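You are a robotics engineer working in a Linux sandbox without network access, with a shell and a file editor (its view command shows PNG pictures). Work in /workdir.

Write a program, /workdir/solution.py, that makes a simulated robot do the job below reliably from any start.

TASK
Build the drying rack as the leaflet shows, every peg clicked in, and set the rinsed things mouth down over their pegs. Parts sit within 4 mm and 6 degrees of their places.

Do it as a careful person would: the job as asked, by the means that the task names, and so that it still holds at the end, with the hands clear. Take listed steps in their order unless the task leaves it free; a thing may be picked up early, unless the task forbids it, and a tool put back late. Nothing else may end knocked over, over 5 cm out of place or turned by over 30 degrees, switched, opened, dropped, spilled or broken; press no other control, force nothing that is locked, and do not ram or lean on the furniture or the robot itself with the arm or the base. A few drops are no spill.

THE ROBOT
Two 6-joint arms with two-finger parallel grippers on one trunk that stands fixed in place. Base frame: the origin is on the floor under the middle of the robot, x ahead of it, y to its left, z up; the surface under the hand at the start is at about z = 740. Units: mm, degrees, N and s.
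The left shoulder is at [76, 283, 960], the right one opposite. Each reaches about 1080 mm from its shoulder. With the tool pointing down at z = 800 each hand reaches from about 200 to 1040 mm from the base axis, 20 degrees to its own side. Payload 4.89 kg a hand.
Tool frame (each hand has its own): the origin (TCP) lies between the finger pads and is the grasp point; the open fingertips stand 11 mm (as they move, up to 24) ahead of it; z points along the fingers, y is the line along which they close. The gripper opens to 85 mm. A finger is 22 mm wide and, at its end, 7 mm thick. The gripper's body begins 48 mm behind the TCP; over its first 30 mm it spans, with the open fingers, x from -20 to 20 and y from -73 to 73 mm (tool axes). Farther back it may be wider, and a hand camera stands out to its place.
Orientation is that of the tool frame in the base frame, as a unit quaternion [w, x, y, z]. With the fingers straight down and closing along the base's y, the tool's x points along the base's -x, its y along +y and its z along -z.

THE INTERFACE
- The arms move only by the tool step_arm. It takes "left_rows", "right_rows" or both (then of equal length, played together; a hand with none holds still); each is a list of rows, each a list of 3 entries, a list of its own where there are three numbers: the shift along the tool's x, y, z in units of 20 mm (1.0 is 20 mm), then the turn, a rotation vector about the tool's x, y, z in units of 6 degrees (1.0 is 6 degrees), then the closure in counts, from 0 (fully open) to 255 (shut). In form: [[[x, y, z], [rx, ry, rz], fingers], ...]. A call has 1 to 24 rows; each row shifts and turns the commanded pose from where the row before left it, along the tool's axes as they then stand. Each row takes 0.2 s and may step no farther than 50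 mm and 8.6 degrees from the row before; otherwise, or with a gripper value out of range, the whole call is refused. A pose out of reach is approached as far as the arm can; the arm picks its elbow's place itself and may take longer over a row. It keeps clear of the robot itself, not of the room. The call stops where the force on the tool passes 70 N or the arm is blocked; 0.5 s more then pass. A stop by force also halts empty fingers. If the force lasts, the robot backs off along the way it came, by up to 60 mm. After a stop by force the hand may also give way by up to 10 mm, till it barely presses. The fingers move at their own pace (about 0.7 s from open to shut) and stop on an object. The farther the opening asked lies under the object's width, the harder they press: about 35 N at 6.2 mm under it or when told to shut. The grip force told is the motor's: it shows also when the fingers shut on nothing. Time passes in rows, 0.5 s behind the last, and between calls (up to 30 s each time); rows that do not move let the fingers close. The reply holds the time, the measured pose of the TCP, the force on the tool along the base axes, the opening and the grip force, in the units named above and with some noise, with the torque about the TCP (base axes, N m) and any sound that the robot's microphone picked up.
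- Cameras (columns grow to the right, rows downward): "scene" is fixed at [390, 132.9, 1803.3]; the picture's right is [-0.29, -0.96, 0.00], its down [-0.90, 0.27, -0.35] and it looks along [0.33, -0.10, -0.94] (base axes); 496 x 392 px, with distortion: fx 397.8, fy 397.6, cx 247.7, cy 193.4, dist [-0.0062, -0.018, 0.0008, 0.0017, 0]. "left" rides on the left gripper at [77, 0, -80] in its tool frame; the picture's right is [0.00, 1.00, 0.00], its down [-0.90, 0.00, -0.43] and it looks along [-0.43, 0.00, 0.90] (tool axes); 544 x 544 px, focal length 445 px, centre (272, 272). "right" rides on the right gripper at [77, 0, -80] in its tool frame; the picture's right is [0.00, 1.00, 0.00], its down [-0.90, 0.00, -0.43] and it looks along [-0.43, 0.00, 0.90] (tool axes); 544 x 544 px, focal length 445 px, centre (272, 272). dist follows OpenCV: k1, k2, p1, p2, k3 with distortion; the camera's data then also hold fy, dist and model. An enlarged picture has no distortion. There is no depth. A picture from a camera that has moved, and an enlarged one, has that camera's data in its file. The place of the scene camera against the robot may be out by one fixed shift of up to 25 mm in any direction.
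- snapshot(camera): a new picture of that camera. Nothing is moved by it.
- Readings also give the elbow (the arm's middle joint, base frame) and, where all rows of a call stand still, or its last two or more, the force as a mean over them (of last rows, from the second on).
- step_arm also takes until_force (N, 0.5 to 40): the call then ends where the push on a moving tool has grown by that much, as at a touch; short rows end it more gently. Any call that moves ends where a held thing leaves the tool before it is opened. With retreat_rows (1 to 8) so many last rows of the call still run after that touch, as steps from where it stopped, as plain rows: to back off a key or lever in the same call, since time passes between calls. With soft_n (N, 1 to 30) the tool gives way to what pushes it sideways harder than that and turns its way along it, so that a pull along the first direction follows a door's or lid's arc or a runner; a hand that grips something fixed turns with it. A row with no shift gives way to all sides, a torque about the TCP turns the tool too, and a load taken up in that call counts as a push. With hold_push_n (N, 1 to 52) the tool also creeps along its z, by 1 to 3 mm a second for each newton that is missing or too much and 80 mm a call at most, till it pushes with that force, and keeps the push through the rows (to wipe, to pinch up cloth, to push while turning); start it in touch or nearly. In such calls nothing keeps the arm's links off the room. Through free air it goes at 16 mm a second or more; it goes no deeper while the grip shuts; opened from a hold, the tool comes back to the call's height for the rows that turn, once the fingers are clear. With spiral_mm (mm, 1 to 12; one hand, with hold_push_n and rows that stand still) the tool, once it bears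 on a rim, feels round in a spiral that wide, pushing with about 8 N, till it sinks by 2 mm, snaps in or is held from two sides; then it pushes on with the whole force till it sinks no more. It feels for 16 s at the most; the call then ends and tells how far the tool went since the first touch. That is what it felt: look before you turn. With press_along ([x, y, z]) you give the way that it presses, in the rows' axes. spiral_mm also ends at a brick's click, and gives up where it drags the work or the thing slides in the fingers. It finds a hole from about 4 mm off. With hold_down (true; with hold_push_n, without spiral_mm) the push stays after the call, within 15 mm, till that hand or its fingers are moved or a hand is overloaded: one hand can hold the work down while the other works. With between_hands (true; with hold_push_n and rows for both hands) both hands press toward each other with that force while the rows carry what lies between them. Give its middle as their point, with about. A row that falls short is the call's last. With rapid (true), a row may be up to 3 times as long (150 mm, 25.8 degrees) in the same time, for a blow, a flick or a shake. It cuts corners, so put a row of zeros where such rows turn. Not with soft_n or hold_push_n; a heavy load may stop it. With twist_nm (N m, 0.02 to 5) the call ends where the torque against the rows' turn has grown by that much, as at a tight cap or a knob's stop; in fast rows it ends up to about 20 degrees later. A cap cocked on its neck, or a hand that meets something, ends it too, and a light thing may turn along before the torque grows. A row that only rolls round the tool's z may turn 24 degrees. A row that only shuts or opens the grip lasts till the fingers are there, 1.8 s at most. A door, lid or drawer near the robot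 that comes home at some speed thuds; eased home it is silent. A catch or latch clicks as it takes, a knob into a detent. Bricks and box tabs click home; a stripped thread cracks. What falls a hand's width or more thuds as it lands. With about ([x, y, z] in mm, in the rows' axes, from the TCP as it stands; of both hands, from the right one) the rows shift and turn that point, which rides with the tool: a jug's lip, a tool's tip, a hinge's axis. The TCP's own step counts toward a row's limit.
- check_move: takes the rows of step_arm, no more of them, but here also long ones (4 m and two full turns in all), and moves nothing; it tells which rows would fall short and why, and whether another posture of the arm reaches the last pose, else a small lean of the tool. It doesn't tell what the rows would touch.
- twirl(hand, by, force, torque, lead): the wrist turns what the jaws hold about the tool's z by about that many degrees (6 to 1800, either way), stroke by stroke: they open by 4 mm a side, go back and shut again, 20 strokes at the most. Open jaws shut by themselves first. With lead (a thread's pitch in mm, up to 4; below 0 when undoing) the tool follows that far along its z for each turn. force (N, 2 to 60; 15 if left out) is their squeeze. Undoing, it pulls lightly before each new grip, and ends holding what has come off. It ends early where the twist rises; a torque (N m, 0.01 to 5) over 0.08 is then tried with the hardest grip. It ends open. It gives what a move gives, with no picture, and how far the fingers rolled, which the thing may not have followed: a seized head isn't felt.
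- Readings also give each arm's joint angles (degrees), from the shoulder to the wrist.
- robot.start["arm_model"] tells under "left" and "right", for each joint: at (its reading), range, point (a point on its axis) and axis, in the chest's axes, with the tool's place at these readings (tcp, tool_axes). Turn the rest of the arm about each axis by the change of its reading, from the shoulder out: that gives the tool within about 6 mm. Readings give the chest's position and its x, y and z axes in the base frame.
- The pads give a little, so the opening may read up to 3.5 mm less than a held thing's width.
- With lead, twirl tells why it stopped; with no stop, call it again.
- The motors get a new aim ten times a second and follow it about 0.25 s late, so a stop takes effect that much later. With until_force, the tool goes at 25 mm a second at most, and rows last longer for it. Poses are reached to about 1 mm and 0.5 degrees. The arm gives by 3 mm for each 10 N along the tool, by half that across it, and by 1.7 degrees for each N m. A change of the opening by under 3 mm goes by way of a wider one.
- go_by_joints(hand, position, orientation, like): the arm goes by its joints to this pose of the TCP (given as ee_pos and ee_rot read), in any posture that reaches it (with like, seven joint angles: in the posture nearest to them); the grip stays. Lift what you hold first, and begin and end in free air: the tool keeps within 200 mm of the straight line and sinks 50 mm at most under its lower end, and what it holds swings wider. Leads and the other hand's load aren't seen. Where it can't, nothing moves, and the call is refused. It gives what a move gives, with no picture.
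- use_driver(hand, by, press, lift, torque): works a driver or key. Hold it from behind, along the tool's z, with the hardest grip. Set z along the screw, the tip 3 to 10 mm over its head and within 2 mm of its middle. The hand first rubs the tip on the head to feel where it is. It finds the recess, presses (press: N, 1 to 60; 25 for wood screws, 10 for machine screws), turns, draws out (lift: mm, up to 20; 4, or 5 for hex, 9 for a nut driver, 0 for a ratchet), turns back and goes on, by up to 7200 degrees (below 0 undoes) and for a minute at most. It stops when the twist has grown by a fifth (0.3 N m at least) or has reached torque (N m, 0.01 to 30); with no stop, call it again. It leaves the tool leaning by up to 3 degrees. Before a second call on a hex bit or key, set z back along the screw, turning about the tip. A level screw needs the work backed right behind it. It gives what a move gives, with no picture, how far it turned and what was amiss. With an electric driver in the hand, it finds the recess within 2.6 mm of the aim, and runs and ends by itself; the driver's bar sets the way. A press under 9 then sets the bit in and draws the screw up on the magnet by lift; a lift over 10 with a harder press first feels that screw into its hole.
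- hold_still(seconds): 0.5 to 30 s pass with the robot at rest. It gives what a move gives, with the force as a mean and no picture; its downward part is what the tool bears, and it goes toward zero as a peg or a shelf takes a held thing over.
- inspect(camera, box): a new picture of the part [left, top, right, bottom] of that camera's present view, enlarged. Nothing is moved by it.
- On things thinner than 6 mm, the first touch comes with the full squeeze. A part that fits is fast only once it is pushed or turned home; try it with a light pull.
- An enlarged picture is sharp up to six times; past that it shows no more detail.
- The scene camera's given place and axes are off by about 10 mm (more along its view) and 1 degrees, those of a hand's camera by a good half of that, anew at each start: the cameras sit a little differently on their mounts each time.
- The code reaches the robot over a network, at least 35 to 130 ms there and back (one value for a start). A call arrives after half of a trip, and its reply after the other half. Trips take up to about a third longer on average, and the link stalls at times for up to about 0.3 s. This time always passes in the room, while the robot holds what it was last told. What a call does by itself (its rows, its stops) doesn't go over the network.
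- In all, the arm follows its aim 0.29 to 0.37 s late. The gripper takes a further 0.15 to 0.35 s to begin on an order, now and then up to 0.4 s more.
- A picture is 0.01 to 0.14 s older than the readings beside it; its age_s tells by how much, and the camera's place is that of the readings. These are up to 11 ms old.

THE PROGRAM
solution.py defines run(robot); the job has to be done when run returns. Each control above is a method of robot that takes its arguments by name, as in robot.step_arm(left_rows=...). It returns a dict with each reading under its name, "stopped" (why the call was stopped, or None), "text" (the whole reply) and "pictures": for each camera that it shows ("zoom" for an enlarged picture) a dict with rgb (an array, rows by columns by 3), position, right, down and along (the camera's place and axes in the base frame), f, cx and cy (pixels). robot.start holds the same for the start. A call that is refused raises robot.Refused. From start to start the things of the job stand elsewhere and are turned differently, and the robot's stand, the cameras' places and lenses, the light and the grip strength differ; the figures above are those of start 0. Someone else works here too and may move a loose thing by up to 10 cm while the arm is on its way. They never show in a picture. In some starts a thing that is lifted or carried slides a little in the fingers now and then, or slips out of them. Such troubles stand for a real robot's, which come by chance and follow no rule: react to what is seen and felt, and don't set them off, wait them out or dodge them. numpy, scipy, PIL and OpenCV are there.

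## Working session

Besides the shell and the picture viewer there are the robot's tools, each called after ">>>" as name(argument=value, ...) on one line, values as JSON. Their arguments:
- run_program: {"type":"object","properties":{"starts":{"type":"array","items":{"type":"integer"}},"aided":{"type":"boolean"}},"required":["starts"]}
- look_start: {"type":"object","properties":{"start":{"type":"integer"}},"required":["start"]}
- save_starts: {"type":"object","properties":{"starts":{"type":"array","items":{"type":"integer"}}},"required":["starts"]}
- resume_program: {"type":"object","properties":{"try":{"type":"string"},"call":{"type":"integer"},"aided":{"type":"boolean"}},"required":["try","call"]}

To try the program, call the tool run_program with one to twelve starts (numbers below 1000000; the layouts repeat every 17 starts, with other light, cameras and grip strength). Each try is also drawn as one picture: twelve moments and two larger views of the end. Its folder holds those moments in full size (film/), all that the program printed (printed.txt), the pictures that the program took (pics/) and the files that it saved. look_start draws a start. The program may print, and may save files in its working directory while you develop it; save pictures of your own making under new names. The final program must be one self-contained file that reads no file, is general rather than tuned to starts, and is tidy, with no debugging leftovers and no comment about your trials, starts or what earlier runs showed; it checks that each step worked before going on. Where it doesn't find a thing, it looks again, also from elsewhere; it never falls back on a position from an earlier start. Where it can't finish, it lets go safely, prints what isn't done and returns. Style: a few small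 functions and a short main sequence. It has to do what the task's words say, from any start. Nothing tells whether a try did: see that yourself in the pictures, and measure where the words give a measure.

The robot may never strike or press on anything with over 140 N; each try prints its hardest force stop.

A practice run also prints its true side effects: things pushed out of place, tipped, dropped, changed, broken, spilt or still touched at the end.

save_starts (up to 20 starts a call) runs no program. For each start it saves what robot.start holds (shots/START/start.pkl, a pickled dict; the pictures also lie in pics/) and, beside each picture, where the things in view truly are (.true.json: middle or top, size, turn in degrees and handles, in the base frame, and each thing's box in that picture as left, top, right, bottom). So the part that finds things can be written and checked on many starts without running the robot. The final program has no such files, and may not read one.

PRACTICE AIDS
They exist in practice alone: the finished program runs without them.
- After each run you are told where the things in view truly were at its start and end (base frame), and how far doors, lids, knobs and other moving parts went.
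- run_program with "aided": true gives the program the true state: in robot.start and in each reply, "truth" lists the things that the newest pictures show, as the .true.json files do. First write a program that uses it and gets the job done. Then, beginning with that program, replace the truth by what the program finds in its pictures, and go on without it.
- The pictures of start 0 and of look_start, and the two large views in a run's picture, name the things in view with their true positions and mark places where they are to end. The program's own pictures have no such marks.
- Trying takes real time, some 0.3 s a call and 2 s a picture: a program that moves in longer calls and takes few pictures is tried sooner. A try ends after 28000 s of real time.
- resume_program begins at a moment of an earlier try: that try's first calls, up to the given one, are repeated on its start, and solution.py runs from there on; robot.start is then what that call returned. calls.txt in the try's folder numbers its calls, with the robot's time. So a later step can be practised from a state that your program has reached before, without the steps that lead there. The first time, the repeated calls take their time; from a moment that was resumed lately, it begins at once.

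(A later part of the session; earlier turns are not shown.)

```bash
cd /workdir; cat dev/p2*.py
```

```text
# ---------------------------------------------------------------- shapes and how they are fitted to pictures

RANDOM = np.random.default_rng(0)
DOUBT = 0.15


def circle(centre, radius, step=3.0):
    """Points on a level circle, each with the piece of the line that it stands for."""
    n = max(6, int(2 * np.pi * radius / step))
    out = np.array([[np.cos(a), np.sin(a), 0] for a in np.arange(n) * 2 * np.pi / n])
    return np.hstack([centre + radius * out, np.cross(Z, out) * 2 * np.pi * radius / n])


def stroke(a, b, step):
    """The same for a straight line."""
    a, b = np.array(a, float), np.array(b, float)
    n = max(1, round(np.linalg.norm(b - a) / step))
    return np.array([[*(a + (b - a) * (i + 0.5) / n), *((b - a) / n)] for i in range(n)])


def rectangle(centre, half_x, half_y, step=8.0):
    corners = np.add(centre, [(-half_x, -half_y, 0), (half_x, -half_y, 0), (half_x, half_y, 0), (-half_x, half_y, 0)])
    return np.vstack([stroke(a, b, step) for a, b in zip(corners, np.roll(corners, 1, axis=0))])


def grid(low, high, step):
    return np.mgrid[low[0]:high[0] + 0.01:step, low[1]:high[1] + 0.01:step].reshape(2, -1).T


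def slab(centre, half_x, half_y):
    return np.pad(grid((-half_x, -half_y), (half_x, half_y), 1.0), ((0, 0), (0, 1))) + centre


def tray_skin(half_x, half_y, rim):
    points = slab(4 * Z, half_x, half_y)
    points[(abs(points[:, 0]) > half_x - 4.5) | (abs(points[:, 1]) > half_y - 4.5), 2] = rim
    return points


class Shape:
    """A fixture: the edges that show in a picture, and points on its upper side."""

    colour = None

    def __init__(self, edges, skin):
        self.edges, self.skin = np.pad(np.vstack(edges), ((0, 0), (0, 1))).T.astype(np.float32), np.vstack(skin)

    def outline(self, eyes):
        """The edges as seen from each of these places, and the turn that brings them into the shape's own axes."""
        return self.edges[None], np.eye(3)


class Kind:
    """A round thing. Its profile of (height, radius) runs from the foot, the end that goes down onto the deck.

    Its own z runs from its middle to its head. rests are the tilts at which it stays put, the likeliest first, and leans
    those at which it may be propped up. plain is its usual score in a close picture, colour its hue and least saturation
    (None for clear things), and rings are further lines round it; those of a hollow thing show through it. The fingers are
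    told to close to `squeeze` under its width.
    """

    def __init__(self, name, profile, rests, plain, colour=None, leans=(), rings=(), squeeze=11, hollow=False):
        self.name, self.rests, self.tilts, self.plain, self.colour = name, rests, rests + leans, plain, colour
        self.length, self.squeeze, self.hollow = profile[-1][0], squeeze, hollow
        self.profile = np.array(profile) - [self.length / 2, 0]
        self.rings = np.vstack([circle((s - self.length / 2) * Z, r, 2.5) for s, r in [*profile, *rings]])
        line = np.vstack([stroke(a, b, 1.2)[:, :2] for a, b in pairwise([self.profile[0] * [1, 0], *self.profile, self.profile[-1] * [1, 0]])])
        self.skin = np.vstack([circle(s * Z, r, 1.2)[:, :3] for s, r in line])
        looks = [self.seen_from(turn(Y, tilt) @ Z * 280) for tilt in range(0, 181, 2)]
        most = max(map(len, looks))
        self.looks = np.float32([np.pad(look, ((0, most - len(look)), (0, 0))).T for look in looks])

    def radius(self, heights):
        return np.interp(heights, *self.profile.T, left=-1, right=-1)

    def blocks(self, points, sight, reach):
        """Whether the lines of sight through these points meet the thing within this range."""
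        x, y, z = (points + sight * np.arange(*reach, 0.7)[:, None, None]).T
        return np.any(np.hypot(x, y) < self.radius(z) - 0.2, axis=1)

    def seen_from(self, eye):
        """The edges that show from this place in the xz plane, each with its side against the background, if any."""
        s, r, rise, flare = np.vstack([stroke(a, b, 2.5) for a, b in pairwise(self.profile) if b[0] > a[0]]).T
        c = (r + flare / rise * (eye[2] - s)) / max(eye[0], 1e-3)
        n = np.sqrt(np.clip(1 - c * c, 0, 1))
        sides = np.column_stack([r * c, r * n, s, flare * c, flare * n, rise])[n > 0]
        edges = np.vstack([self.rings, sides, sides * [1, -1, 1, 1, -1, 1]])
        if not self.hollow:
            edges = edges[~self.blocks(edges[:, :3], unit(eye - edges[:, :3]), (0.7, 70))]
        points, sight = edges[:, :3], unit(eye - edges[:, :3])
        across = np.cross(sight, edges[:, 3:])
        left, right = (self.blocks(points + side * unit(across), sight, (-70, 70)) for side in (0.9, -0.9))
        overlap = np.exp(-(distances(sight, sight) * 280 / 1.5) ** 2) * (unit(across) @ unit(across).T) ** 2
        steps = edges[:, 3:] / np.maximum(1, overlap @ np.linalg.norm(across, axis=1) / 2.7)[:, None]
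        return np.column_stack([points, steps, 1.0 * left - right])

    def outline(self, eyes):
        tilts = np.degrees(np.arccos(unit(eyes)[:, 2]))
        return self.looks[np.rint(tilts / 2).astype(int)], turn(np.degrees(np.arctan2(eyes[:, 1:2], eyes[:, :1])) * Z)

    def depth(self, axis):
        """How far it reaches below its middle."""
        return np.max(self.profile @ [-axis[2], np.hypot(axis[0], axis[1])])


TALL_PEG = Kind("tall peg", [(0, 4), (8, 4), (8, 11), (12, 11), (12, 6.3), (54, 6.3), (59, 4.3), (62, 1.5)],
                (0, 95), 110, (220, 0.5), leans=(35, 66))
SHORT_PEG = Kind("short peg", [(0, 4), (8, 4), (8, 7.5), (12, 7.5), (12, 6.2), (26, 6.2), (29.7, 4.7), (32, 2)],
                 (0, 95), 52, (24, 0.55), leans=(35, 66))
FUNNEL = Kind("funnel", [(0, 25.1), (4, 25.1), (33.5, 6.3), (56, 5.2)], (0, 110), 160, (47, 0.55), rings=[(56, 4)])
POT = Kind("pot", [(0, 16), (33.7, 16), (36, 14)], (180, 0, 90), 110, (344, 0.24), rings=[(0, 14.4)])
CUP = Kind("cup", [(0, 20.5), (42, 16)], (180, 0, 96), 240, squeeze=6.5, hollow=True,
           rings=[(10.5, 19.4), (17.3, 18.6), (24.2, 17.9), (31.2, 17.1), (40.5, 15.3)])
CUP_FROM_AFAR = Kind("cup", [(0, 20.5), (42, 16)], (180, 0, 96), 125, hollow=True, rings=[(40.5, 15.3)])
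BOTTLE = Kind("bottle", [(0, 9.2), (15, 9.2), (15, 11), (17.3, 11), (19, 10), (26, 17), (78.5, 17), (79.5, 15.5)], (180, 0, 90), 180,
              rings=[(0, 7.6), (37.6, 17), (39, 17), (40.5, 17), (50.8, 17), (52.3, 17), (53.6, 17)])


SLOPE = np.array([0, 0.5, 0.866])
LEAFLET = Shape([stroke((x, 0, 3), (x, 0, 3) + 280 * SLOPE, 20) for x in (-210, -201, -101, 0, 101, 201, 210)]
                + [stroke((-210, 0, 3) + up * SLOPE, (210, 0, 3) + up * SLOPE, 20) for up in (0, 7, 140)],
                [(x, y, min(4 + 1.732 * y, 265)) for x, y in grid((-210, 0), (210, 195), 1.0)])
DECK = Shape([rectangle(0 * Z, 123, 73)] + [rectangle(slot, 1.5, 13, 4) for slot in SLOTS],
             [slab(0 * Z, 123, 73), slab(FIN, 22, 4), slab(-4 * Z, 129, 79)])
PLAIN_TRAY = Shape([rectangle(11 * Z, 114, 129, 16)], [tray_skin(114, 129, 12)])
BAR_TRAY = Shape([rectangle(11 * Z, 139, 129, 16), rectangle((0, 90, 18), 131, 18, 16)],
                 [tray_skin(139, 129, 12), slab((0, 90, 18), 131, 18)])


def stain(view, colour):
    """How much each pixel has of this colour, from 0 to 1."""
    hue, saturation, value = cv2.split(cv2.cvtColor(view.rgb, cv2.COLOR_RGB2HSV))
    off = abs((hue - colour[0] + 180) % 360 - 180)
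    return np.clip((14 - off) / 4, 0, 1) * np.clip(saturation / colour[1] * 1.6 - 0.6, 0, 1) * np.clip(value / 12 - 1, 0, 1)


def packed(field):
    return np.uint8(np.clip(field * 64 + 128.5, 0, 255))


def unpacked(field):
    return np.float32(field) / 64 - 2


@lru_cache(maxsize=100)
def edge_field(view, colour, shrink):
    """For each pixel, in bytes: the strength and doubled direction of the edge near it, then the slope of the colour's patch."""
    if shrink > 1:
        return packed(cv2.GaussianBlur(unpacked(edge_field(view, colour, shrink // 2)), (0, 0), 1.7)[::2, ::2] * 1.75)
    if colour:
        patch = cv2.GaussianBlur(stain(view, colour), (0, 0), 1)
        edges = unpacked(edge_field(view, None, 1)) * cv2.dilate(patch, np.ones((5, 5)))[..., None]
        return packed(np.dstack([edges * 0.5, *(2 * slope for slope in np.gradient(patch))]))
    gx, gy = (cv2.Scharr(np.sqrt(view.rgb + 8), -1, *order, scale=1 / 32) for order in ((1, 0), (0, 1)))
    energy = (gx * gx + gy * gy).sum(axis=2)
    field = np.dstack([(gy * gy - gx * gx).sum(axis=2), -2 * (gx * gy).sum(axis=2)])
    nearby = cv2.dilate(energy, np.ones((5, 5))) + 5 * np.median(energy) + 1e-4
    return packed(cv2.GaussianBlur(field / nearby[..., None], (0, 0), 1) * 1.6)


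def explained(shape, view, positions, rotations, blur):
    """For each of many poses, the length of the shape's outline that lies on edges in the picture, less some of the rest."""
    outline, spin = shape.outline(np.einsum("ni,nij->nj", view.pose[0] - positions, rotations))
    axes = np.float32(view.pose[1].T @ rotations @ spin)
    x, y, depth = (axes @ outline[:, :3] + np.float32((positions - view.pose[0]) @ view.pose[1])[..., None]).transpose(1, 0, 2)
    dx, dy, dz = (axes @ outline[:, 3:6]).transpose(1, 0, 2)
    x, y = x / np.maximum(depth, 1), y / np.maximum(depth, 1)
    dx, dy = dx - x * dz, dy - y * dz
    shrink = 2 ** round(np.log2(np.clip(blur * view.scale(positions.mean(axis=0)), 1, 32)))
    f, cx, cy = np.float32([view.f, *view.centre]) / shrink
    found = unpacked(cv2.remap(edge_field(view, shape.colour, shrink), x * f + cx, y * f + cy, cv2.INTER_LINEAR, borderValue=[128] * 4))
    length = np.sqrt(dx * dx + dy * dy) + 1e-6
    score = (found[..., 0] * (dx * dx - dy * dy) + found[..., 1] * 2 * dx * dy) / length - DOUBT * length
    if shape.colour:
        score += outline[:, 6] * (found[..., 3] * dy - found[..., 2] * dx)
    return score.sum(axis=1)


def refine(shape, views, pose, spread, blurs=(1.8, 0.9, 0.45, 0.25)):
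    """Searches round a pose, by steps of about this spread along and about its own axes, for the best fit."""
    mean, scatter = np.zeros(6), np.eye(6)
    for blur in np.repeat(blurs, 8):
        trials = mean + RANDOM.standard_normal((200, 6)) @ scatter
        steps = trials * spread
        positions, rotations = place(pose, steps[:, :3]), pose[1] @ turn(steps[:, 3:])
        scores = sum(explained(shape, view, positions, rotations, blur) for view in views)
        best = trials[np.argsort(scores)[-40:]] - mean
        mean, scatter = mean + best.mean(axis=0), np.linalg.cholesky(0.6 * best.T @ best / 40 + 0.4 * scatter.T @ scatter).T
    return nudged(pose, mean * spread)


def support(shape, views, positions, rotation, blur):
    """The length of outline found for each of these places, as a mean of the two pictures that show the most of it."""
    scores = np.zeros((len(views) + 2, len(positions)))
    for view, row in zip(views, scores):
        shown = np.flatnonzero(view.shows(positions))
        for part in np.array_split(shown, len(shown) // 500 + 1) if len(shown) else ():
            row[part] = explained(shape, view, positions[part], np.tile(rotation, (len(part), 1, 1)), blur)
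    return np.sqrt(np.sort(scores, axis=0)[-2:].prod(axis=0))


@dataclass(eq=False)
class Thing:
    kind: Kind
    pose: tuple

    @property
    def axis(self):
        return self.pose[1][:, 2]

    @property
    def skin(self):
        return place(self.pose, self.kind.skin)

    @property
    def ends(self):
        return place(self.pose, [-self.kind.length / 2 * Z, self.kind.length / 2 * Z])

    @property
    def bottom(self):
        return self.pose[0][2] - self.kind.depth(self.axis)

    def covers(self, point, view):
        """Whether the point lies behind, in or before the thing in this picture."""
        eye, point = place(inverse(self.pose), [view.pose[0], point])
        return self.kind.blocks(point, unit(eye - point), (-120, 120))[0]

    def rated(self, views):
        """How well the pictures bear the thing out; about 1 for close ones."""
        return support(self.kind, views, self.pose[0][None], self.pose[1], 0.5)[0] / self.kind.plain


def facing(views, point, most):
    """The pictures that show the point nearest to their middle."""
    return sorted((view for view in views if view.shows(point)), key=lambda view: angle(point - view.pose[0], view.pose[1][:, 2]))[:most]


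def measure(kind, views, pose):
    """Fits a thing that is near this pose. An upright one is taken to stand plumb unless it clearly leans."""
    views = facing(views, pose[0], 5)
    thing = Thing(kind, refine(kind, views, pose, np.array([2, 2, 2, 7, 7, 0])) if views else pose)
    if views and abs(thing.axis[2]) > 0.96:
        guess = thing.pose[0], aligned(pose[1], Z * np.sign(thing.axis[2]))
        plumb = Thing(kind, refine(kind, views, guess, np.array([1, 1, 1, 0, 0, 0]), (0.45, 0.25)))
        return plumb if 1.08 * plumb.rated(views) > thing.rated(views) else thing
    return thing


def right_way_round(thing, views):
    """The pot's outline is much the same from both ends, but its mouth shows dark inside the rim. Turns it over if need be."""
    vote = 0
    for view, end in product(views, (-1, 1)):
        if thing.kind is POT and angle(view.pose[0] - thing.pose[0], end * thing.axis) < 65:
            rings = (place(thing.pose, circle(end * POT.length / 2 * Z, radius)[:, :3]) for radius in (9, 15))
            inside, rim = (np.median(view.sample(view.gray, ring)) + 1 for ring in rings)
            vote += end * (inside / rim - 0.82)
    return thing if vote >= 0 else measure(POT, views, chain(thing.pose, (0 * Z, DOWN)))


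def likely_spots(kind, views, spots):
    """Those of the spots where two pictures show the thing's colour or, for glass, any edges."""
    return spots[sum(view.sample(signs(view, kind.colour), spots) for view in views) >= 2]


@lru_cache(maxsize=24)
def signs(view, colour):
    if colour:
        return stain(view, colour) > 0.5
    return cv2.GaussianBlur(np.linalg.norm(unpacked(edge_field(view, None, 1)), axis=2), (0, 0), view.f / 40) > 0.11


def find(kind, views, area, count, tilts, step):
    """The best matches for a kind of thing that rests at one of these tilts near one of an area's points on the ground."""
    guesses = []
    for tilt, floor in product(tilts, TABLE + np.array([2, 11, 19]) if kind.colour else [area[:, 2:]]):
        spots = likely_spots(kind, views, area * (X + Y) + (floor + kind.depth(turn(Y, tilt) @ Z)) * Z)
        for heading in range(0, 360, 20) if tilt % 180 else [0]:
            rotation = frame(turn(Z, heading) @ turn(Y, tilt) @ Z)
            scores = support(kind, views, spots, rotation, step / 2)
            guesses += [(scores[i], spots[i], rotation) for i in np.argsort(-scores)[:60]]
    chosen = []
    for _, spot, rotation in sorted(guesses, key=lambda guess: -guess[0]):
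        near = [other for other in chosen if gap_xy(spot, other[0]) < kind.length / 3]
        if len(near) < 3 and len(chosen) < 3 * count + 3 and all(angle(rotation[:, 2], other[1][:, 2]) > 50 for other in near):
            chosen.append((spot, rotation))
    things = [measure(kind, views, pose) for pose in chosen]
    return sorted((thing for thing in things if -5 < thing.bottom - TABLE < 28), key=lambda thing: -thing.rated(views))


def candidates(kind, views, area, count, first):
    """What may be things of this kind in pictures from high up. Glass is sought in other ways than upright only if need be."""
    yield from first
    for tilts in [kind.tilts] if kind.colour else [kind.tilts[:1], kind.tilts[1:]]:
        yield from find(CUP_FROM_AFAR if kind is CUP else kind, views, area, count, tilts, 4)


def locate(shape, views, area, headings, z=TABLE):
    """The pose of a fixture that stands level in this area."""
    spots, guesses = np.column_stack([area, np.full(len(area), z)]), []
    if not len(area):
        raise Trouble("a tray does not show")
    for rotation in turn(Z, np.array(headings)[:, None]):
        scores = np.zeros(len(spots))
        for view in views:
            near = np.flatnonzero(np.linalg.norm(spots - view.on_level(view.centre, TABLE), axis=1) < 330)
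            if len(near):
                scores[near] += explained(shape, view, spots[near], np.tile(rotation, (len(near), 1, 1)), 6).clip(0)
        guesses.append((scores.max(), spots[scores.argmax()], rotation))
    fits = [refine(shape, facing(views, spot, 6) or views, (spot, rotation), np.array([4, 4, 0, 0, 0, 2]), (4, 2, 0.5))
            for _, spot, rotation in sorted(guesses, key=lambda guess: -guess[0])[:4]]
    fit = max(fits, key=lambda fit: sum(explained(shape, view, fit[0][None], fit[1][None], 1)[0].clip(0) for view in views))
    return refine(shape, views, fit, np.array([1, 1, 0, 0, 0, 0.5]), (1, 0.5))


def dark_spots(views, area):
    """The spots of the area where most pictures show something dark on the table."""
    spots = np.column_stack([area, np.full(len(area), TABLE)])
    return area[sum(view.sample(np.sign(0.55 * np.percentile(view.gray, 90) - cv2.blur(view.gray, (91, 91))), spots) for view in views) > 0]


def spot_drip_tray(view):
    """The pose of the largest teal patch, and whether it has the drip tray's size. None if there is no large one."""
    teal = cv2.morphologyEx(np.uint8(stain(view, (180, 0.25)) > 0.5), cv2.MORPH_OPEN, np.ones((7, 7)))
    pixels = max(blobs(teal, 6000), key=len, default=None)
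    if pixels is None:
        return None
    middle, size, degrees = cv2.minAreaRect(np.float32(view.on_level(pixels, TABLE + 15)[:, :2]))
    pose = np.array([*middle, TABLE]), turn(Z, degrees + 90 * (size[0] < size[1]))
    return pose, np.allclose(sorted(size), (157, 257), atol=4.5)
```

```bash
cd /workdir; cat dev/p3*.py
```

```text
# ---------------------------------------------------------------- room for the hands

def block(x, y, z, step):
    """Points on the faces of a box in the tool's frame, and on its mirror image."""
    axes = [np.linspace(low, high, int((high - low) / step) + 2) for low, high in (x, y, z)]
    points = np.stack(np.meshgrid(*axes), axis=-1).reshape(-1, 3)
    points = points[np.any((points == points.min(axis=0)) | (points == points.max(axis=0)), axis=1)]
    return np.vstack([points, points * [1, -1, 1]])


@lru_cache
def hand(width, gap):
    """Points round the hand as it comes in along its z with this opening and closes to this width."""
    tip = tip_reach(width)
    return np.vstack([block((-11, 11), (width / 2, gap / 2 + 7.5), (tip - 19, tip + 0.8), 3),
                      block((-13.5, 13.5), (width / 2, gap / 2 + 22), (tip - 35, tip - 18), 5),
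                      block((-20, 20), (0, gap / 2 + 36), (-45, tip - 34), 7),
                      block((-22, 22), (0, 75), (-130, -38), 10), block((-40, 40), (0, 44), (-150, -60), 12),
                      block((56, 98), (0, 21), (-170, -55), 12), block((-64, -38), (0, 20), (-170, -85), 12),
                      block((-48, 48), (0, 48), (-240, -150), 16)])


JOINT_BALL = np.vstack([circle(-z * Z, r, 25)[:, :3] for z, r in ((0, 62), (40, 55), (65, 25))])


class Ground:
    """The heights, in tenths of a mm, of all that stands on the table, with each thing widened by a series of margins."""

    CORNER, SIZE, WIDENINGS, CLEAR = np.array([150, -850]), (1050, 1650), (0, 1, 1, 2, 4, 6), 7

    def __init__(self, skins):
        points, heights = np.vstack(skins), np.full(self.SIZE, 10 * TABLE, np.int16)
        np.maximum.at(heights, self.cells(points), np.int16(10 * points[:, 2]))
        heights = cv2.morphologyEx(heights, cv2.MORPH_CLOSE, np.ones((3, 3)))
        self.maps = [cv2.erode(heights, cv2.getStructuringElement(cv2.MORPH_CROSS, (3, 3))) - 20]
        for radius in self.WIDENINGS:
            heights = cv2.dilate(heights, cv2.getStructuringElement(cv2.MORPH_ELLIPSE, (2 * radius + 1,) * 2))
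            self.maps.append(heights)

    def cells(self, points):
        return tuple(np.clip(np.rint(points[:, :2] - self.CORNER).astype(int), 0, np.subtract(self.SIZE, 1)).T)

    def height(self, points):
        return self.maps[2][self.cells(points)] / 10

    def room(self, points):
        """How many of the margins the points keep: 0 if they hit something, 1 if they may brush it, up to CLEAR."""
        cells, levels = self.cells(points), 10 * points[:, 2]
        return next((i for i, heights in enumerate(self.maps) if np.any(heights[cells] > levels)), len(self.maps))

    def room_for(self, arm, poses, shape):
        """The least room for the hand and the wrist at these poses; 0 if one is out of reach."""
        postures = [arm.posture(pose) for pose in poses]
        if min(margin for _, margin, _ in postures) < 0:
            return 0
        balls = [joint + JOINT_BALL for _, _, joints in postures for joint in joints]
        return self.room(np.vstack([place(pose, shape) for pose in poses] + balls))


# ---------------------------------------------------------------- grips

@dataclass(frozen=True, eq=False)
class Grip:
    """The tool's pose in a thing's frame, the thing's width there, and how far this grip falls behind the best."""
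    pose: tuple
    width: float
    cost: float


def across(kind, width, slants, heights, bites):
    """Grips across the axis. The tool slants away from the head; its tips go `bite` past the axis at `height` over the foot."""
    for slant, (i, height), (j, bite) in product(slants, enumerate(heights), enumerate(bites)):
        rotation = turn(Y, slant) @ DOWN
        position = (height - kind.length / 2) * Z + rotation[:, 2] * (bite - tip_reach(width))
        yield Grip((position, rotation), width, abs((slant + 45) % 90 - 45) / 4 + i + 4 * j)


def askew(kind, width, heights, bites):
    """Grips from the side, for which the bite counts from the corner of the pads."""
    for slant in (90, -90, 75, -75, 105, -105, 60, -60, 120, -120):
        cos, sin = abs(turn(Z, slant)[0, :2])
        yield from across(kind, width, [slant], heights, (np.array(bites) - 11 * cos) / sin)


def endwise(kind):
    """Grips from end to end, if need be with the edge or the corner of the pads."""
    for offset, bite, dip, skew in product((0, 4, -4, 7, -7, 9, -9), (4.5, 3, 1.5), (0, 5, -5), (0, 8, -8)):
        rotation = turn(X, 90) @ DOWN @ turn((dip, 0, skew))
        head = np.array([offset, kind.length / 2, tip_reach(kind.length) - bite])
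        foot = head - kind.length * rotation[2]
        inside = min(11 - abs(offset), bite, 12.5 - abs(foot[0]), tip_reach(kind.length) + 1.5 - foot[2])
        if inside > 1:
            yield Grip((kind.length / 2 * Z - rotation @ head, rotation), kind.length, 34 - 5 * inside + (abs(dip) + abs(skew)) / 4)


SIDEWAYS = 90, -90
SETTING = {TALL_PEG: [*across(TALL_PEG, 12.5, (0, 15, -15, 30, -30), [50], [11])],
           SHORT_PEG: [*across(SHORT_PEG, 12.5, (0, 15, -15, 28, -28), [23], [8.5])],
           FUNNEL: [*across(FUNNEL, 11.5, (0, 15, -15), [47], [10])],
           POT: [*across(POT, 32, [0], [27], [11])],
           CUP: [*across(CUP, 37, [0], [30], [11])],
           BOTTLE: [*across(BOTTLE, 33.5, (0, 15, -15, 30, -30), [69], [11])]}
PASSING = {TALL_PEG: [*across(TALL_PEG, 12.5, SIDEWAYS, [24.5], (7, 4.5))],
           SHORT_PEG: [*across(SHORT_PEG, 8, SIDEWAYS, [-4.7], (4.5, 3))],
           FUNNEL: [*across(FUNNEL, 51, SIDEWAYS, [-4], (12, 6))],
           POT: [*across(POT, 32, (180, 165, -165), [6], [11]), *across(POT, 32, SIDEWAYS, [1], [11])],
           CUP: [*across(CUP, 41, (180, 165, -165), [7], [11]), *across(CUP, 41, SIDEWAYS, [3], [12])],
           BOTTLE: [*across(BOTTLE, 33.5, (180, 165, -165), [30], [11]), *across(BOTTLE, 33.5, SIDEWAYS, [38], (12, 6))]}
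SHIFTING = {TALL_PEG: [*askew(TALL_PEG, 12.5, (38, 28, 47, 55), (7, 4.5, 3)), *endwise(TALL_PEG)],
            SHORT_PEG: [*askew(SHORT_PEG, 14, (22, 14, 28), (4.5, 2.5)), *endwise(SHORT_PEG)],
            FUNNEL: [*askew(FUNNEL, 11.5, [48], (5, 3))],
            POT: [*askew(POT, 32, [18], (10, 5)), *endwise(POT)],
            CUP: [*askew(CUP, 39, [18], (10, 5)), *endwise(CUP)],
            BOTTLE: [*askew(BOTTLE, 33.5, (50, 40, 66), (10, 5))]}


# ---------------------------------------------------------------- planning

HOVER, LIFT = 80, 125
ROOM_WORTH = (-np.inf, -75, -55, -25, -8, 0, 5, 8)
SLACKS = ((18, 0), (10, 4), (5, 10))


@dataclass
class Stance:
    """A pose in which an arm grips or lets go, with the opening to use."""
    worth: float = -np.inf
    arm: Arm = None
    pose: tuple = None
    grip: Grip = None
    gap: float = None


def best(stances):
    return max(stances, key=lambda stance: stance.worth, default=Stance())


def stance_at(arm, ground, pose, grip):
    tilt = angle(pose[1][:, 2], -Z)
    if tilt > 55:
        return Stance()
    wrist, margin, _ = arm.posture(pose)
    margin = min(margin, arm.posture(backed(pose, HOVER))[1], arm.posture(shifted(pose, LIFT * Z))[1])
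    if margin < 3:
        return Stance()
    worth = 0.4 * min(margin, 25) - 0.25 * tilt - 0.02 * abs(wrist[3]) - 0.01 * max(0, -arm.side * pose[0][1]) - grip.cost
    return best(Stance(worth - cost + ROOM_WORTH[ground.room_for(arm, [pose], hand(grip.width, grip.width + slack))],
                       arm, pose, grip, grip.width + slack) for slack, cost in SLACKS)


def best_stance(arm, ground, pose, grips, step=10):
    """The best way for the arm to hold a round thing at this pose."""
    pose = pose[0], frame(pose[1][:, 2])
    return best(stance_at(arm, ground, chain(rolled(pose, roll), grip.pose), grip) for grip in grips for roll in range(0, 360, step))


def plan(arms, ground, thing, goal):
    """How to pick the thing up, and how to set it at its goal. The second is None if it must be shifted first."""
    routes = []
    for arm, other in (arms, arms[::-1]):
        setting = {grip: best_stance(arm, ground, goal, [grip]) for grip in SETTING[thing.kind]}
        routes += [(best_stance(arm, ground, thing.pose, [grip]), put, 0) for grip, put in setting.items()]
        routes += [(best_stance(other, ground, thing.pose, PASSING[thing.kind]), best(setting.values()), 12)]
    pick, put, cost = max(routes, key=lambda route: route[0].worth + route[1].worth - route[2])
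    if pick.worth < -15 or put.worth == -np.inf:
        grips = SETTING[thing.kind] + PASSING[thing.kind] + SHIFTING[thing.kind]
        shift = best(best_stance(arm, ground, thing.pose, grips, 5) for arm in arms)
        if shift.worth > pick.worth + 15 or put.worth == -np.inf:
            pick, put = shift, None
    if pick.worth == -np.inf:
        raise Trouble(f"there is no room to grip the {thing.kind.name}")
    return pick, put


def plan_meeting(giver, taker, ground, grip):
    """The thing's pose for the handover, and how far round it from the giver the taker grips."""
    giving = inverse(giver.held.pose)
    rolls = (90, 270) if giving[1][2, 2] > 0.7 else (0,) if giving[0][0] > 0 else (180,)
    options = []
    for x, y, z, bearing, tilt in product((460, 560, 660), (-120, 0, 120), (900, 1000), range(-60, 61, 20), (45, 65, 85)):
        axis = turn(Z, 90 * taker.side + bearing) @ turn(Y, tilt) @ Z
        for spin in range(0, 360, 45):
            pose = rolled((np.array([x, y, z], float), frame(axis)), spin)
            wrist, margin, joints = giver.posture(chain(pose, giving))
            for roll in rolls if margin > 8 else ():
                near, far = (taker.posture(backed(chain(rolled(pose, roll), grip.pose), back)) for back in (0, HOVER))
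                if distances(joints, near[2]).min() > 300:
                    worth = min(margin, near[1], far[1], 30) - 0.02 * (abs(wrist[3]) + abs(near[0][3])) - 0.05 * z
                    options.append((worth, pose, roll))
    for _, pose, roll in sorted(options, key=lambda option: -option[0]):
        grasps = {giver: chain(pose, giving), taker: chain(rolled(pose, roll), grip.pose)}
        if all(ground.room_for(arm, [shifted(backed(grasp, back), -25 * Z) for back in (0, HOVER)], hand(0, OPEN)) == Ground.CLEAR
               for arm, grasp in grasps.items()):
            return pose, roll
    raise Trouble("there is no room to pass the thing from hand to hand")


def plan_views(arm, ground, target):
    """Two poses, well apart, from which the arm's camera sees the target close up."""
    options = []
    for distance, yaw, lean, swing in product((235, 290), range(-90, 91, 30), (0, -20, 20), (0, -20, 20)):
        pose = arm.viewpoint(target, distance, yaw, lean, swing)
        sight = place(pose, CAMERA[0]) - target
        ray = target + np.linspace(0.1, 1, 60)[:, None] * sight
        if place(pose, hand(0, OPEN))[:, 2].min() > TABLE + 108 and ground.room_for(arm, [shifted(pose, -10 * Z)], hand(0, OPEN)) == Ground.CLEAR:
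            cost = distance / 10 + abs(yaw) / 15 + (abs(lean) + abs(swing)) / 8 + 8 * (Ground.CLEAR - ground.room(ray))
            options.append((cost + max(0, 10 - arm.posture(pose)[1]), sight, pose))
    if len(options) < 2:
        raise Trouble("there is no room for a close look")
    pair = min(combinations(options, 2), key=lambda pair: pair[0][0] + pair[1][0] - min(angle(pair[0][1], pair[1][1]), 45))
    return sorted((pose for _, _, pose in pair), key=lambda pose: np.linalg.norm(pose[1] - arm.pose[1]))


def possible_ways(arm, shape, goal):
    """Ways up, across and down to above the goal: straight, drawn in toward the robot, or by way of the arm's own side."""
    for level, limit in ((120, 650), (170, 650), (240, 560)):
        up, down = (shifted(pose, max(0, TABLE + level - place(pose, shape)[:, 2].min()) * Z) for pose in (arm.pose, goal))
        yield [up, down]
        yield [up, *(shifted(pose, (limit - pose[0][0]) * X) for pose in (up, down) if pose[0][0] > limit), down]
        yield [up, (np.array([450, 300 * arm.side, max(up[0][2], down[0][2])]), DOWN), down]


def plan_way(arm, ground, goal):
    """Waypoints that take the hand over all that stands on the table to the goal."""
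    shape = np.vstack([hand(0, OPEN)[::2]] + ([arm.held.skin[::10]] if arm.held else []))
    most, chosen = 1, None
    for way in possible_ways(arm, shape, goal):
        if most < Ground.CLEAR and (room := ground.room_for(arm, [shifted(pose, -10 * Z) for pose in arm.path(way, 20)], shape)) > most:
            most, chosen = room, way
    if not chosen:
        raise Trouble("there is no free way for the arm")
    return chosen + [goal]


def plan_rest(arm, ground):
    """A pose in which the arm can leave what it holds on a free patch of the table."""
    kind = arm.held.kind
    spots = np.pad(grid((420, -300), (620, 300), 20), ((0, 0), (0, 1)))
    rings = np.vstack([circle(0 * Z, radius, 6)[:, :3] for radius in range(5, 110, 5)])
    free = [np.linalg.norm(rings[ground.height(spot + rings) > TABLE], axis=1).min(initial=110) for spot in spots]
    spot = spots[np.argmax(free - 0.03 * abs(spots[:, 1] - 100 * arm.side))]
    grip, stances = Grip(inverse(arm.held.pose), float(arm.read("finger_gap")) // 1, 0), []
    for tilt, bearing in product(kind.rests, range(0, 360, 45)):
        axis = turn(Z, bearing) @ turn(Y, tilt) @ Z
        stances.append(best_stance(arm, ground, (spot + (TABLE + 3 + kind.depth(axis)) * Z, frame(axis)), [grip]))
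    if best(stances).worth == -np.inf:
        raise Trouble(f"there is no room to put the {kind.name} down")
    return best(stances)
```

```bash
cd /workdir; cat dev/p4*.py
```

```text
# ---------------------------------------------------------------- the table as it is known

TALL_ROW, SHORT_ROW = [(TALL_PEG, hole) for hole in range(4)], [(SHORT_PEG, hole) for hole in range(4, 7)]
BOTTLES, COVERS = [(BOTTLE, hole) for hole in range(4)], [(CUP, 4), (FUNNEL, 5), (POT, 6)]
JOBS = TALL_ROW + SHORT_ROW + BOTTLES + COVERS
PEGS = (TALL_PEG, SHORT_PEG)
FOOT_OVER_DECK = {TALL_PEG: -8, SHORT_PEG: -8, BOTTLE: 4, CUP: 0, FUNNEL: 0, POT: 0}
PLAY_MM, PLAY_DEGREES = 4, 6
MISFITS, NEARLY = (0.6, 0.7, 0.9), 3
WAY_IN = {TALL_PEG: 8, SHORT_PEG: 8, BOTTLE: 50, CUP: 24, FUNNEL: 24, POT: 24}


class Bench:
    """The arms, the fixtures with their poses, the loose things and the jobs (kind, hole) that are done."""

    def __init__(self, robot):
        self.arms = Arm(robot, "left"), Arm(robot, "right")
        self.deck, self.deck_home, self.fixtures, self.loose, self.done = None, None, {}, [], []

    def other(self, arm):
        return self.arms[arm is self.arms[0]]

    def nearest_arm(self, point):
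        return self.arms[int(point[1] < -60)]

    def goal(self, job):
        kind, hole = job
        return chain(self.deck, (HOLES[hole] + (FOOT_OVER_DECK[kind] + kind.length / 2) * Z, np.eye(3)))

    def misfit(self, thing, job):
        """How much of the allowed play the thing uses up in the job's place."""
        return max(np.linalg.norm(thing.pose[0] - self.goal(job)[0]) / PLAY_MM, angle(thing.axis, Z) / PLAY_DEGREES)

    def open_jobs(self):
        return [job for job in JOBS if job not in self.done]

    def racked(self):
        return [Thing(job[0], self.goal(job)) for job in self.done]

    def missing(self, kind):
        """How many things of this kind are neither on the rack nor known to be loose."""
        return sum(job[0] is kind for job in JOBS) - sum(thing.kind is kind for thing in self.loose + self.racked())

    def ground(self, *without):
        skins = [place(pose, shape.skin) for shape, pose in {**self.fixtures, DECK: self.deck}.items()]
        return Ground(skins + [thing.skin for thing in self.loose + self.racked() if thing not in without])

    def area(self, low, high, step):
        """A grid of points on the table, the trays and the deck, leaving out what the leaflet hides."""
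        points = np.pad(grid(low, high, step), ((0, 0), (0, 1)))
        points[:, 2] = self.ground(*self.loose).height(points).clip(max=DECK_TOP)
        across_leaflet, behind_leaflet, _ = place(inverse(self.fixtures[LEAFLET]), points).T
        return points[(abs(across_leaflet) > 210) | (behind_leaflet < 0)]

    def travel(self, arm, goal):
        arm.go(*plan_way(arm, self.ground(), goal))

    def park(self, arm):
        goal = np.array([430, 540 * arm.side, 1050.0]), DOWN
        if np.linalg.norm(arm.pose[0] - goal[0]) > 10:
            arm.gap = arm.gap if arm.held else OPEN
            rise = shifted(arm.pose, max(0, 930 - arm.pose[0][2]) * Z)
            arm.go(*plan_way(arm, self.ground(), goal) if self.fixtures else (rise, goal))

    def use(self, arm):
        """Makes way for this arm."""
        self.park(self.other(arm))
        return arm


def look_down(arm, x, y):
    """A picture from high up near this place, never from quite the same spot twice."""
    arm.gap = OPEN
    pose = np.array([x, y, 1060]) + RANDOM.uniform(-20, 20, 3) * [1, 1, 0], DOWN
    arm.move(pose, pose)
    return arm.look()


def sweep(bench, rows):
    """Pictures of the whole table, taken along rows at these distances ahead."""
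    views = []
    for arm, lanes in zip(bench.arms[::-1], ((-110, -270, -430, -590), (500, 330, 160, -10))):
        if bench.use(arm).pose[0][2] < 1030:
            bench.park(arm)
        views += [look_down(arm, x, y) for i, x in enumerate(rows) for y in lanes[::(-1) ** i]]
    return views


def locate_fixtures(bench, views):
    near_deck = grid(bench.deck[0] - 120, bench.deck[0] + 120, 8)
    bench.deck = locate(DECK, views, near_deck, yaw_of(bench.deck) + np.arange(-40, 41, 4), DECK_TOP)
    dark = dark_spots(views, grid((400, -600), (950, 600), 10))
    bar_tray = locate(BAR_TRAY, views, dark, range(0, 360, 5))
    plain_tray = locate(PLAIN_TRAY, views, dark[np.linalg.norm(dark - bar_tray[0][:2], axis=1) > 230], range(0, 180, 5))
    leaflet = locate(LEAFLET, views, grid((600, -500), (1050, 500), 12), range(-114, -65, 4))
    bench.fixtures = {BAR_TRAY: bar_tray, PLAIN_TRAY: plain_tray, LEAFLET: leaflet}


def gather(bench, kind, views):
    """Notes the missing things of a kind that these pictures show. Doubtful ones get a close look."""
    area, job = bench.area((290, -700), (1060, 620), 4), bench.open_jobs()[0]
    at_goal = [measure(kind, views, bench.goal(job))] if job[0] is kind else []
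    for found in candidates(kind, views, area, bench.missing(kind) + len(bench.done) // 3, at_goal):
        thing = Thing(kind, found.pose)
        known = bench.loose + [other for other in bench.racked() if kind in PEGS or other.kind not in PEGS]
        rating = found.rated([view for view in views if not any(other.covers(found.pose[0], view) for other in known)])
        if rating > 0.15:
            bench.loose.append(thing)
            if rating < 0.35 or not kind.colour and thing.axis[2] > -0.99:
                with suppress(Trouble):
                    examine(bench, thing)
        if not bench.missing(kind):
            return


def survey(bench):
    """Looks the whole table over and notes where everything is. What does not show is sought again from other places."""
    views = sweep(bench, (400, 570, 740))
    locate_fixtures(bench, views)
    bench.loose = []
    for rows in (None, (330, 490, 660, 820)):
        if kinds := [kind for kind in (*PEGS, FUNNEL, POT, BOTTLE, CUP) if bench.missing(kind)]:
            views = sweep(bench, rows) if rows else views
        for kind in kinds:
            gather(bench, kind, views)


def close_views(bench, arm, point):
    views = []
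    for pose in plan_views(bench.use(arm), bench.ground(), point):
        arm.gap = OPEN
        bench.travel(arm, pose)
        views.append(arm.look(point, 60))
    return views


def examine(bench, thing):
    """Measures a loose thing from close up and returns the pictures. A thing that is not there is struck off."""
    kind, point = thing.kind, thing.pose[0]
    views = close_views(bench, bench.nearest_arm(point), point)
    others = [other for other in bench.loose + bench.racked() if other is not thing]
    for found in find(kind, views, bench.area(point - 18, point + 18, 3), 1, kind.tilts, 3):
        if found.rated(views) > 0.55 and all(np.linalg.norm(found.pose[0] - other.pose[0]) > 10 for other in others if other.kind is kind):
            thing.pose = right_way_round(found, views).pose
            return views
    bench.loose.remove(thing)
    raise Trouble(f"the {kind.name} is not where it was seen")


# ---------------------------------------------------------------- the deck into the drip tray

CALIBRATION_VIEWS = ((250, -70, 30, 25, 70, -30), (300, -70, -15, 0, -70, -30), (250, -35, -15, -25, -70, 70),
                     (300, 35, -15, 25, -70, 70), (250, 70, -15, 25, 70, 70), (300, 70, 30, -25, 0, 70))


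def sight_deck(arm):
    for x, y in ((540, 280), (540, 60), (420, 420), (700, 420), (700, 200), (420, -100), (640, -100)):
        if deck := spot_deck(look_down(arm, x, y)):
            return deck
    raise Trouble("the deck does not show")


def walk_round_deck(arm, point):
    """Calibrates the arm's camera on the deck at this point, and returns the deck's pose."""
    views, arm.gap = [], OPEN
    for setting in CALIBRATION_VIEWS:
        pose = arm.viewpoint(point, *setting)
        if arm.posture(pose)[1] > 0 and not arm.move(pose, pose):
            views.append(arm.look())
    arm.go(shifted(arm.pose, (1040 - arm.pose[0][2]) * Z))
    return calibrate(arm, views)


def sight_drip_tray(arm):
    """The drip tray's pose, measured from above, or None if it does not show whole."""
    for x, y in ((500, -20), (420, -160), (620, -160), (440, 150)):
        found = spot_drip_tray(look_down(arm, x, y))
        for _ in range(2):
            found = found and spot_drip_tray(look_down(arm, *found[0][0][:2] + (-60, 40)))
            if found and found[1]:
                return found[0]
    return None


def carry_deck(arm, deck, goal):
    """Takes the deck by its fin and lowers it at the goal; a little to one side or another if it stands on the tray's rim."""
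    grip = max((rolled((FIN + 6 * Z, DOWN), roll) for roll in (0, 180)),
               key=lambda grip: min(arm.posture(chain(pose, grip))[1] - 0.01 * abs(arm.posture(chain(pose, grip))[0][3]) for pose in (deck, goal)))
    grasp, seat, ends = chain(deck, grip), chain(goal, grip), ((-120, 0, 30), (120, 0, 30))
    arm.go(*[shifted(grasp, 170 * Z)] * 2)
    seen = spot_deck(arm.look(), deck[0][2])
    if not seen or gap_xy(seen[0], deck[0]) > 5:
        raise Trouble("the deck has been moved")
    arm.gap = 35
    arm.go(backed(grasp, 50))
    arm.go(backed(grasp, 8), until_force=10)
    arm.creep(grasp, ends, 0.7, until_force=6)
    close(arm, 8, 8)
    arm.go(shifted(grasp, 20 * Z), stride=8)
    arm.go(shifted(grasp, 100 * Z), shifted(seat, 100 * Z), shifted(seat, 30 * Z), stride=30)
    arm.creep(shifted(seat, 15 * Z), ends, 0.7, until_force=5)
    for aside in (0 * X, 2.5 * X, -2.5 * X, 2.5 * Y, -2.5 * Y):
        for height in (8, -4):
            arm.creep(shifted(seat, goal[1] @ aside + height * Z), ends, 0.7, until_force=5)
        if arm.pose[0][2] < seat[0][2] + 2.2:
            break
    let_go(arm, 35)


def seat_deck(bench):
    left, right = bench.arms
    deck = walk_round_deck(bench.use(left), sight_deck(left)[0])
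    bench.deck_home = bench.deck_home or deck
    tray = sight_drip_tray(left)
    if not tray:
        if gap_xy(deck[0], bench.deck_home[0]) > 30:
            carry_deck(left, deck, bench.deck_home)
        raise Trouble("the drip tray does not show whole")
    goal = rolled(shifted(tray, (DECK_TOP - TABLE) * Z), 0 if tray[1][:, 1] @ (X + Y) > 0 else 180)
    carry_deck(left, deck, goal)
    deck = walk_round_deck(bench.use(right), goal[0])
    if abs(deck[0][2] - DECK_TOP) > 1.4 or angle(deck[1][:, 2], Z) > 0.9 or gap_xy(deck[0], goal[0]) > 6:
        raise Trouble("the deck does not sit in the tray")
    bench.deck = np.append(deck[0][:2], DECK_TOP), aligned(deck[1], Z)


def follow_deck(bench, view):
    """Keeps the deck's pose up to date: the rack may creep as parts go in."""
    if len(match_slots(view, bench.deck)[0]) < 3:
        raise Trouble("the rack is not where it was")
    bench.deck = refine(DECK, [view], bench.deck, np.array([1, 1, 0, 0, 0, 0.4]), (0.9, 0.45, 0.25))


# ---------------------------------------------------------------- handling things

def close(arm, width, squeeze):
    if abs(arm.fingers(max(0, width - squeeze)) - width) > 4.5 or not arm.grips:
        raise Trouble("the fingers did not close on the thing")


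def let_go(arm, gap):
    arm.fingers(gap)
    arm.held = None
    arm.go(backed(arm.pose, 12), stride=6)
    arm.go(backed(arm.pose, HOVER - 12), stride=25)


def take(arm, thing, grip):
    """Closes in from the hover on a thing whose pose has the roll of this grip."""
    grasp = chain(thing.pose, grip.pose)
    arm.go(backed(grasp, 8), until_force=8)
    arm.creep(grasp, until_force=5)
    arm.held = Thing(thing.kind, (place(inverse(arm.pose), thing.pose[0]) * [1, 0, 1], grip.pose[1].T))
    close(arm, grip.width, thing.kind.squeeze)


def pick(bench, thing, stance, views):
    """Takes a last look at the thing from just above it, and grips it."""
    arm = bench.use(stance.arm)
    arm.gap = stance.gap
    bench.travel(arm, backed(stance.pose, HOVER))
    view = arm.look(thing.pose[0], 50)
    seen = measure(thing.kind, views + [view], chain(stance.pose, inverse(stance.grip.pose)))
    still_there = Thing(thing.kind, refine(thing.kind, [view], seen.pose, np.array([1, 1, 1, 0, 0, 0]), (0.9, 0.45)))
    bench.loose.remove(thing)
    if still_there.rated([view, view]) < 0.3:
        raise Trouble(f"the {thing.kind.name} has been moved")
    take(arm, seen, stance.grip)
    return arm


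def check_hold(arm, *watchers):
    """Sees that the thing is still in the hand, and measures where it has slid to. One picture tells only how far it has sunk."""
    kind, pose = arm.held.kind, chain(arm.pose, arm.held.pose)
    views = [watcher.look(pose[0], 50) for watcher in (arm, *watchers)]
    views, spread = (views, (1, 0.7, 1, 2, 2, 0)) if watchers else (views * 2, (0, 0.7, 1, 1, 0, 0))
    fits = [Thing(kind, refine(kind, views, shifted(pose, -slide * Z), np.array(spread), (0.45, 0.25))) for slide in (0, 3, 6)]
    seen = max(fits, key=lambda fit: fit.rated(views) * (50 - np.linalg.norm(fit.pose[0] - pose[0]) - angle(fit.axis, pose[1][:, 2]) / 2))
    if not arm.grips:
        raise Trouble(f"the {kind.name} has slipped out of the hand")
    if seen.rated(views) > 0.15:
        arm.held.pose = chain(inverse(arm.pose), seen.pose if watchers else shifted(pose, (seen.pose[0] - pose[0]) * Z))


def hand_over(bench, giver, taker, grip):
    meeting, roll = plan_meeting(giver, taker, bench.ground(), grip)
    bench.travel(giver, chain(meeting, inverse(giver.held.pose)))
    taker.gap = grip.width + 20
    bench.travel(taker, backed(chain(rolled(meeting, roll), grip.pose), HOVER))
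    check_hold(giver, taker)
    take(taker, Thing(giver.held.kind, rolled(chain(giver.pose, giver.held.pose), roll)), grip)
    let_go(giver, giver.read("finger_gap") + 20)
    check_hold(taker, giver)
    bench.park(giver)


def put_down(bench, arm):
    """Leaves what the arm holds on a free patch of the table."""
    stance = plan_rest(arm, bench.ground())
    bench.travel(bench.use(arm), shifted(stance.pose, 25 * Z))
    arm.creep(shifted(stance.pose, -6 * Z), until_force=2.5)
    bench.loose.append(Thing(arm.held.kind, chain(arm.pose, arm.held.pose)))
    let_go(arm, stance.gap)


def hover_over_rack(bench, stance):
    bench.travel(bench.use(stance.arm), shifted(stance.pose, LIFT * Z))
    follow_deck(bench, stance.arm.look())


def press_peg(arm, seat):
    """Pushes the held peg down till it clicks, feeling round for the hole if it stands on the deck."""
    down = (-Z @ arm.pose[1]).tolist()
    for push in (16, 22, 26):
        search = {"spiral_mm": 3} if push == 22 and arm.pose[0][2] > seat[0][2] + 5 else {}
        arm.stay(10, hold_push_n=push, press_along=down, **search)
        if "snap" in arm.reply["text"]:
            return
    if arm.pose[0][2] > seat[0][2] + 5:
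        raise Trouble("the peg does not find its hole")


def lower_onto_peg(arm, seat):
    """Lowers the held thing gently till it stands."""
    for force in (3, 5):
        if arm.pose[0][2] > seat[0][2] + 1:
            arm.creep(shifted(seat, -2 * Z), arm.held.ends[:1], 1, until_force=force)
    if arm.pose[0][2] > seat[0][2] + 12:
        raise Trouble(f"the {arm.held.kind.name} does not go over its peg")


def seat_of(bench, arm, job):
    """The tool's pose at which the held thing is in the job's place."""
    held = chain(arm.pose, arm.held.pose)
    return chain((bench.goal(job)[0], aligned(held[1], Z)), inverse(arm.held.pose))


def bring_home(bench, arm, job, gap):
    """Brings the held thing down into its place and lets go. Returns it as it should stand."""
    (press_peg if job[0] in PEGS else lower_onto_peg)(arm, seat_of(bench, arm, job))
    let_go(arm, gap)
    bench.loose.append(Thing(job[0], bench.goal(job)))
    return bench.loose[-1]


def set_on_rack(bench, stance, job):
    arm, way_in = stance.arm, WAY_IN[job[0]]
    hover_over_rack(bench, stance)
    check_hold(arm)
    seat = seat_of(bench, arm, job)
    arm.go(shifted(seat, (way_in + 12) * Z), stride=25)
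    arm.creep(shifted(seat, (way_in + 3) * Z), arm.held.ends[:1], 0.4, until_force=4)
    return bring_home(bench, arm, job, stance.gap)


def true_up(bench, thing, job, views):
    """Grips a thing that is nearly in its place, sets it straight and brings it home. A peg is not lifted for this."""
    ground = bench.ground(thing)
    stance = best(best_stance(arm, ground, thing.pose, SETTING[thing.kind]) for arm in bench.arms)
    if stance.worth == -np.inf:
        raise Trouble(f"there is no room to grip the {thing.kind.name}")
    hover_over_rack(bench, stance)
    arm = pick(bench, thing, stance, views)
    height = thing.pose[0][2] - bench.goal(job)[0][2] + (0 if thing.kind in PEGS else 2.5)
    arm.creep(shifted(seat_of(bench, arm, job), height * Z), arm.held.ends[1:], 0.4, until_force=6)
    return bring_home(bench, arm, job, stance.gap)


def verify(bench, thing, job):
    """Looks whether the thing sits in the job's place, trues it up if it is a little off, and ticks the job off."""
    for allowed in MISFITS:
        arm = min(bench.arms, key=lambda arm: gap_xy(arm.pose[0], thing.pose[0]))
        views = close_views(bench, arm, thing.pose[0])
        with suppress(Trouble):
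            follow_deck(bench, arm.look())
        thing.pose = right_way_round(measure(thing.kind, views, thing.pose), views).pose
        misfit = bench.misfit(thing, job) if thing.rated(views) > 0.3 else np.inf
        if misfit < allowed:
            bench.loose.remove(thing)
            bench.done.append(job)
            return
        if misfit > NEARLY or allowed == MISFITS[-1]:
            raise Trouble(f"the {thing.kind.name} does not sit in its place")
        thing = true_up(bench, thing, job, views)


def choose(bench, job):
    """The loose thing to use for a job: one that is at its place already, else the most upright."""
    things, goal = [thing for thing in bench.loose if thing.kind is job[0]], bench.goal(job)
    if not things:
        raise Trouble(f"no loose {job[0].name} shows")
    return max(things, key=lambda thing: abs(thing.axis[2]) + 2 * (gap_xy(thing.pose[0], goal[0]) < 20) - thing.pose[0][0] / 1e4)


def fetch(bench, job):
    """Fetches a thing of the job's kind, turns it foot down and sets it in its place. Returns it."""
    for _ in range(3):
        thing = choose(bench, job)
        views = examine(bench, thing)
        if bench.misfit(thing, job) < NEARLY:
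            return true_up(bench, thing, job, views)
        taking, setting = plan(bench.arms, bench.ground(thing), thing, bench.goal(job))
        arm = pick(bench, thing, taking, views)
        arm.go(shifted(arm.pose, 30 * Z), stride=10)
        if setting:
            if setting.arm is not arm:
                hand_over(bench, arm, setting.arm, setting.grip)
            return set_on_rack(bench, setting, job)
        put_down(bench, arm)
    raise Trouble(f"the {job[0].name} cannot be gripped so that it can be set")


def install(bench, job):
    """Does a job and checks it. One that is done already is checked again."""
    if job in bench.done:
        bench.done.remove(job)
        bench.loose.append(Thing(job[0], bench.goal(job)))
        verify(bench, bench.loose[-1], job)
    else:
        verify(bench, fetch(bench, job), job)


def free_hands(bench):
    """Puts down what is still held, and takes both hands out of the way."""
    keeper = next((arm for arm in bench.arms if arm.held and arm.grips), None)
    for arm in bench.arms:
        if arm is not keeper:
            arm.held, together = None, np.linalg.norm(arm.pose[0] - bench.other(arm).pose[0]) < 200
            if arm.gap < OPEN and (together or arm.pose[1][2, 2] < 0):
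                with suppress(Trouble):
                    let_go(arm, min(OPEN, arm.read("finger_gap") + 14))
    if keeper:
        put_down(bench, keeper)
    for arm in bench.arms:
        bench.park(arm)


def persist(bench, step, *arguments, tries=5):
    """Does a step. After a trouble it frees the hands, looks at the table anew and tries again."""
    for left in reversed(range(tries)):
        try:
            if left < tries - 1:
                free_hands(bench)
                if step is install:
                    survey(bench)
            return step(bench, *arguments)
        except Trouble as trouble:
            print(f"Trouble: {trouble}.")
            if not left:
                raise


def run(robot):
    bench = Bench(robot)
    try:
        persist(bench, seat_deck)
        persist(bench, survey)
        for job in TALL_ROW + SHORT_ROW + BOTTLES + SHORT_ROW + COVERS + BOTTLES + COVERS:
            persist(bench, install, job)
    except (Trouble, robot.Refused) as trouble:
        missing = ["deck"] * (not bench.deck) + [kind.name for kind, _ in bench.open_jobs()]
        print(f"Gave up: {trouble}. Not done: {', '.join(missing)}.")
    with suppress(Trouble, robot.Refused):
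        free_hands(bench)
```

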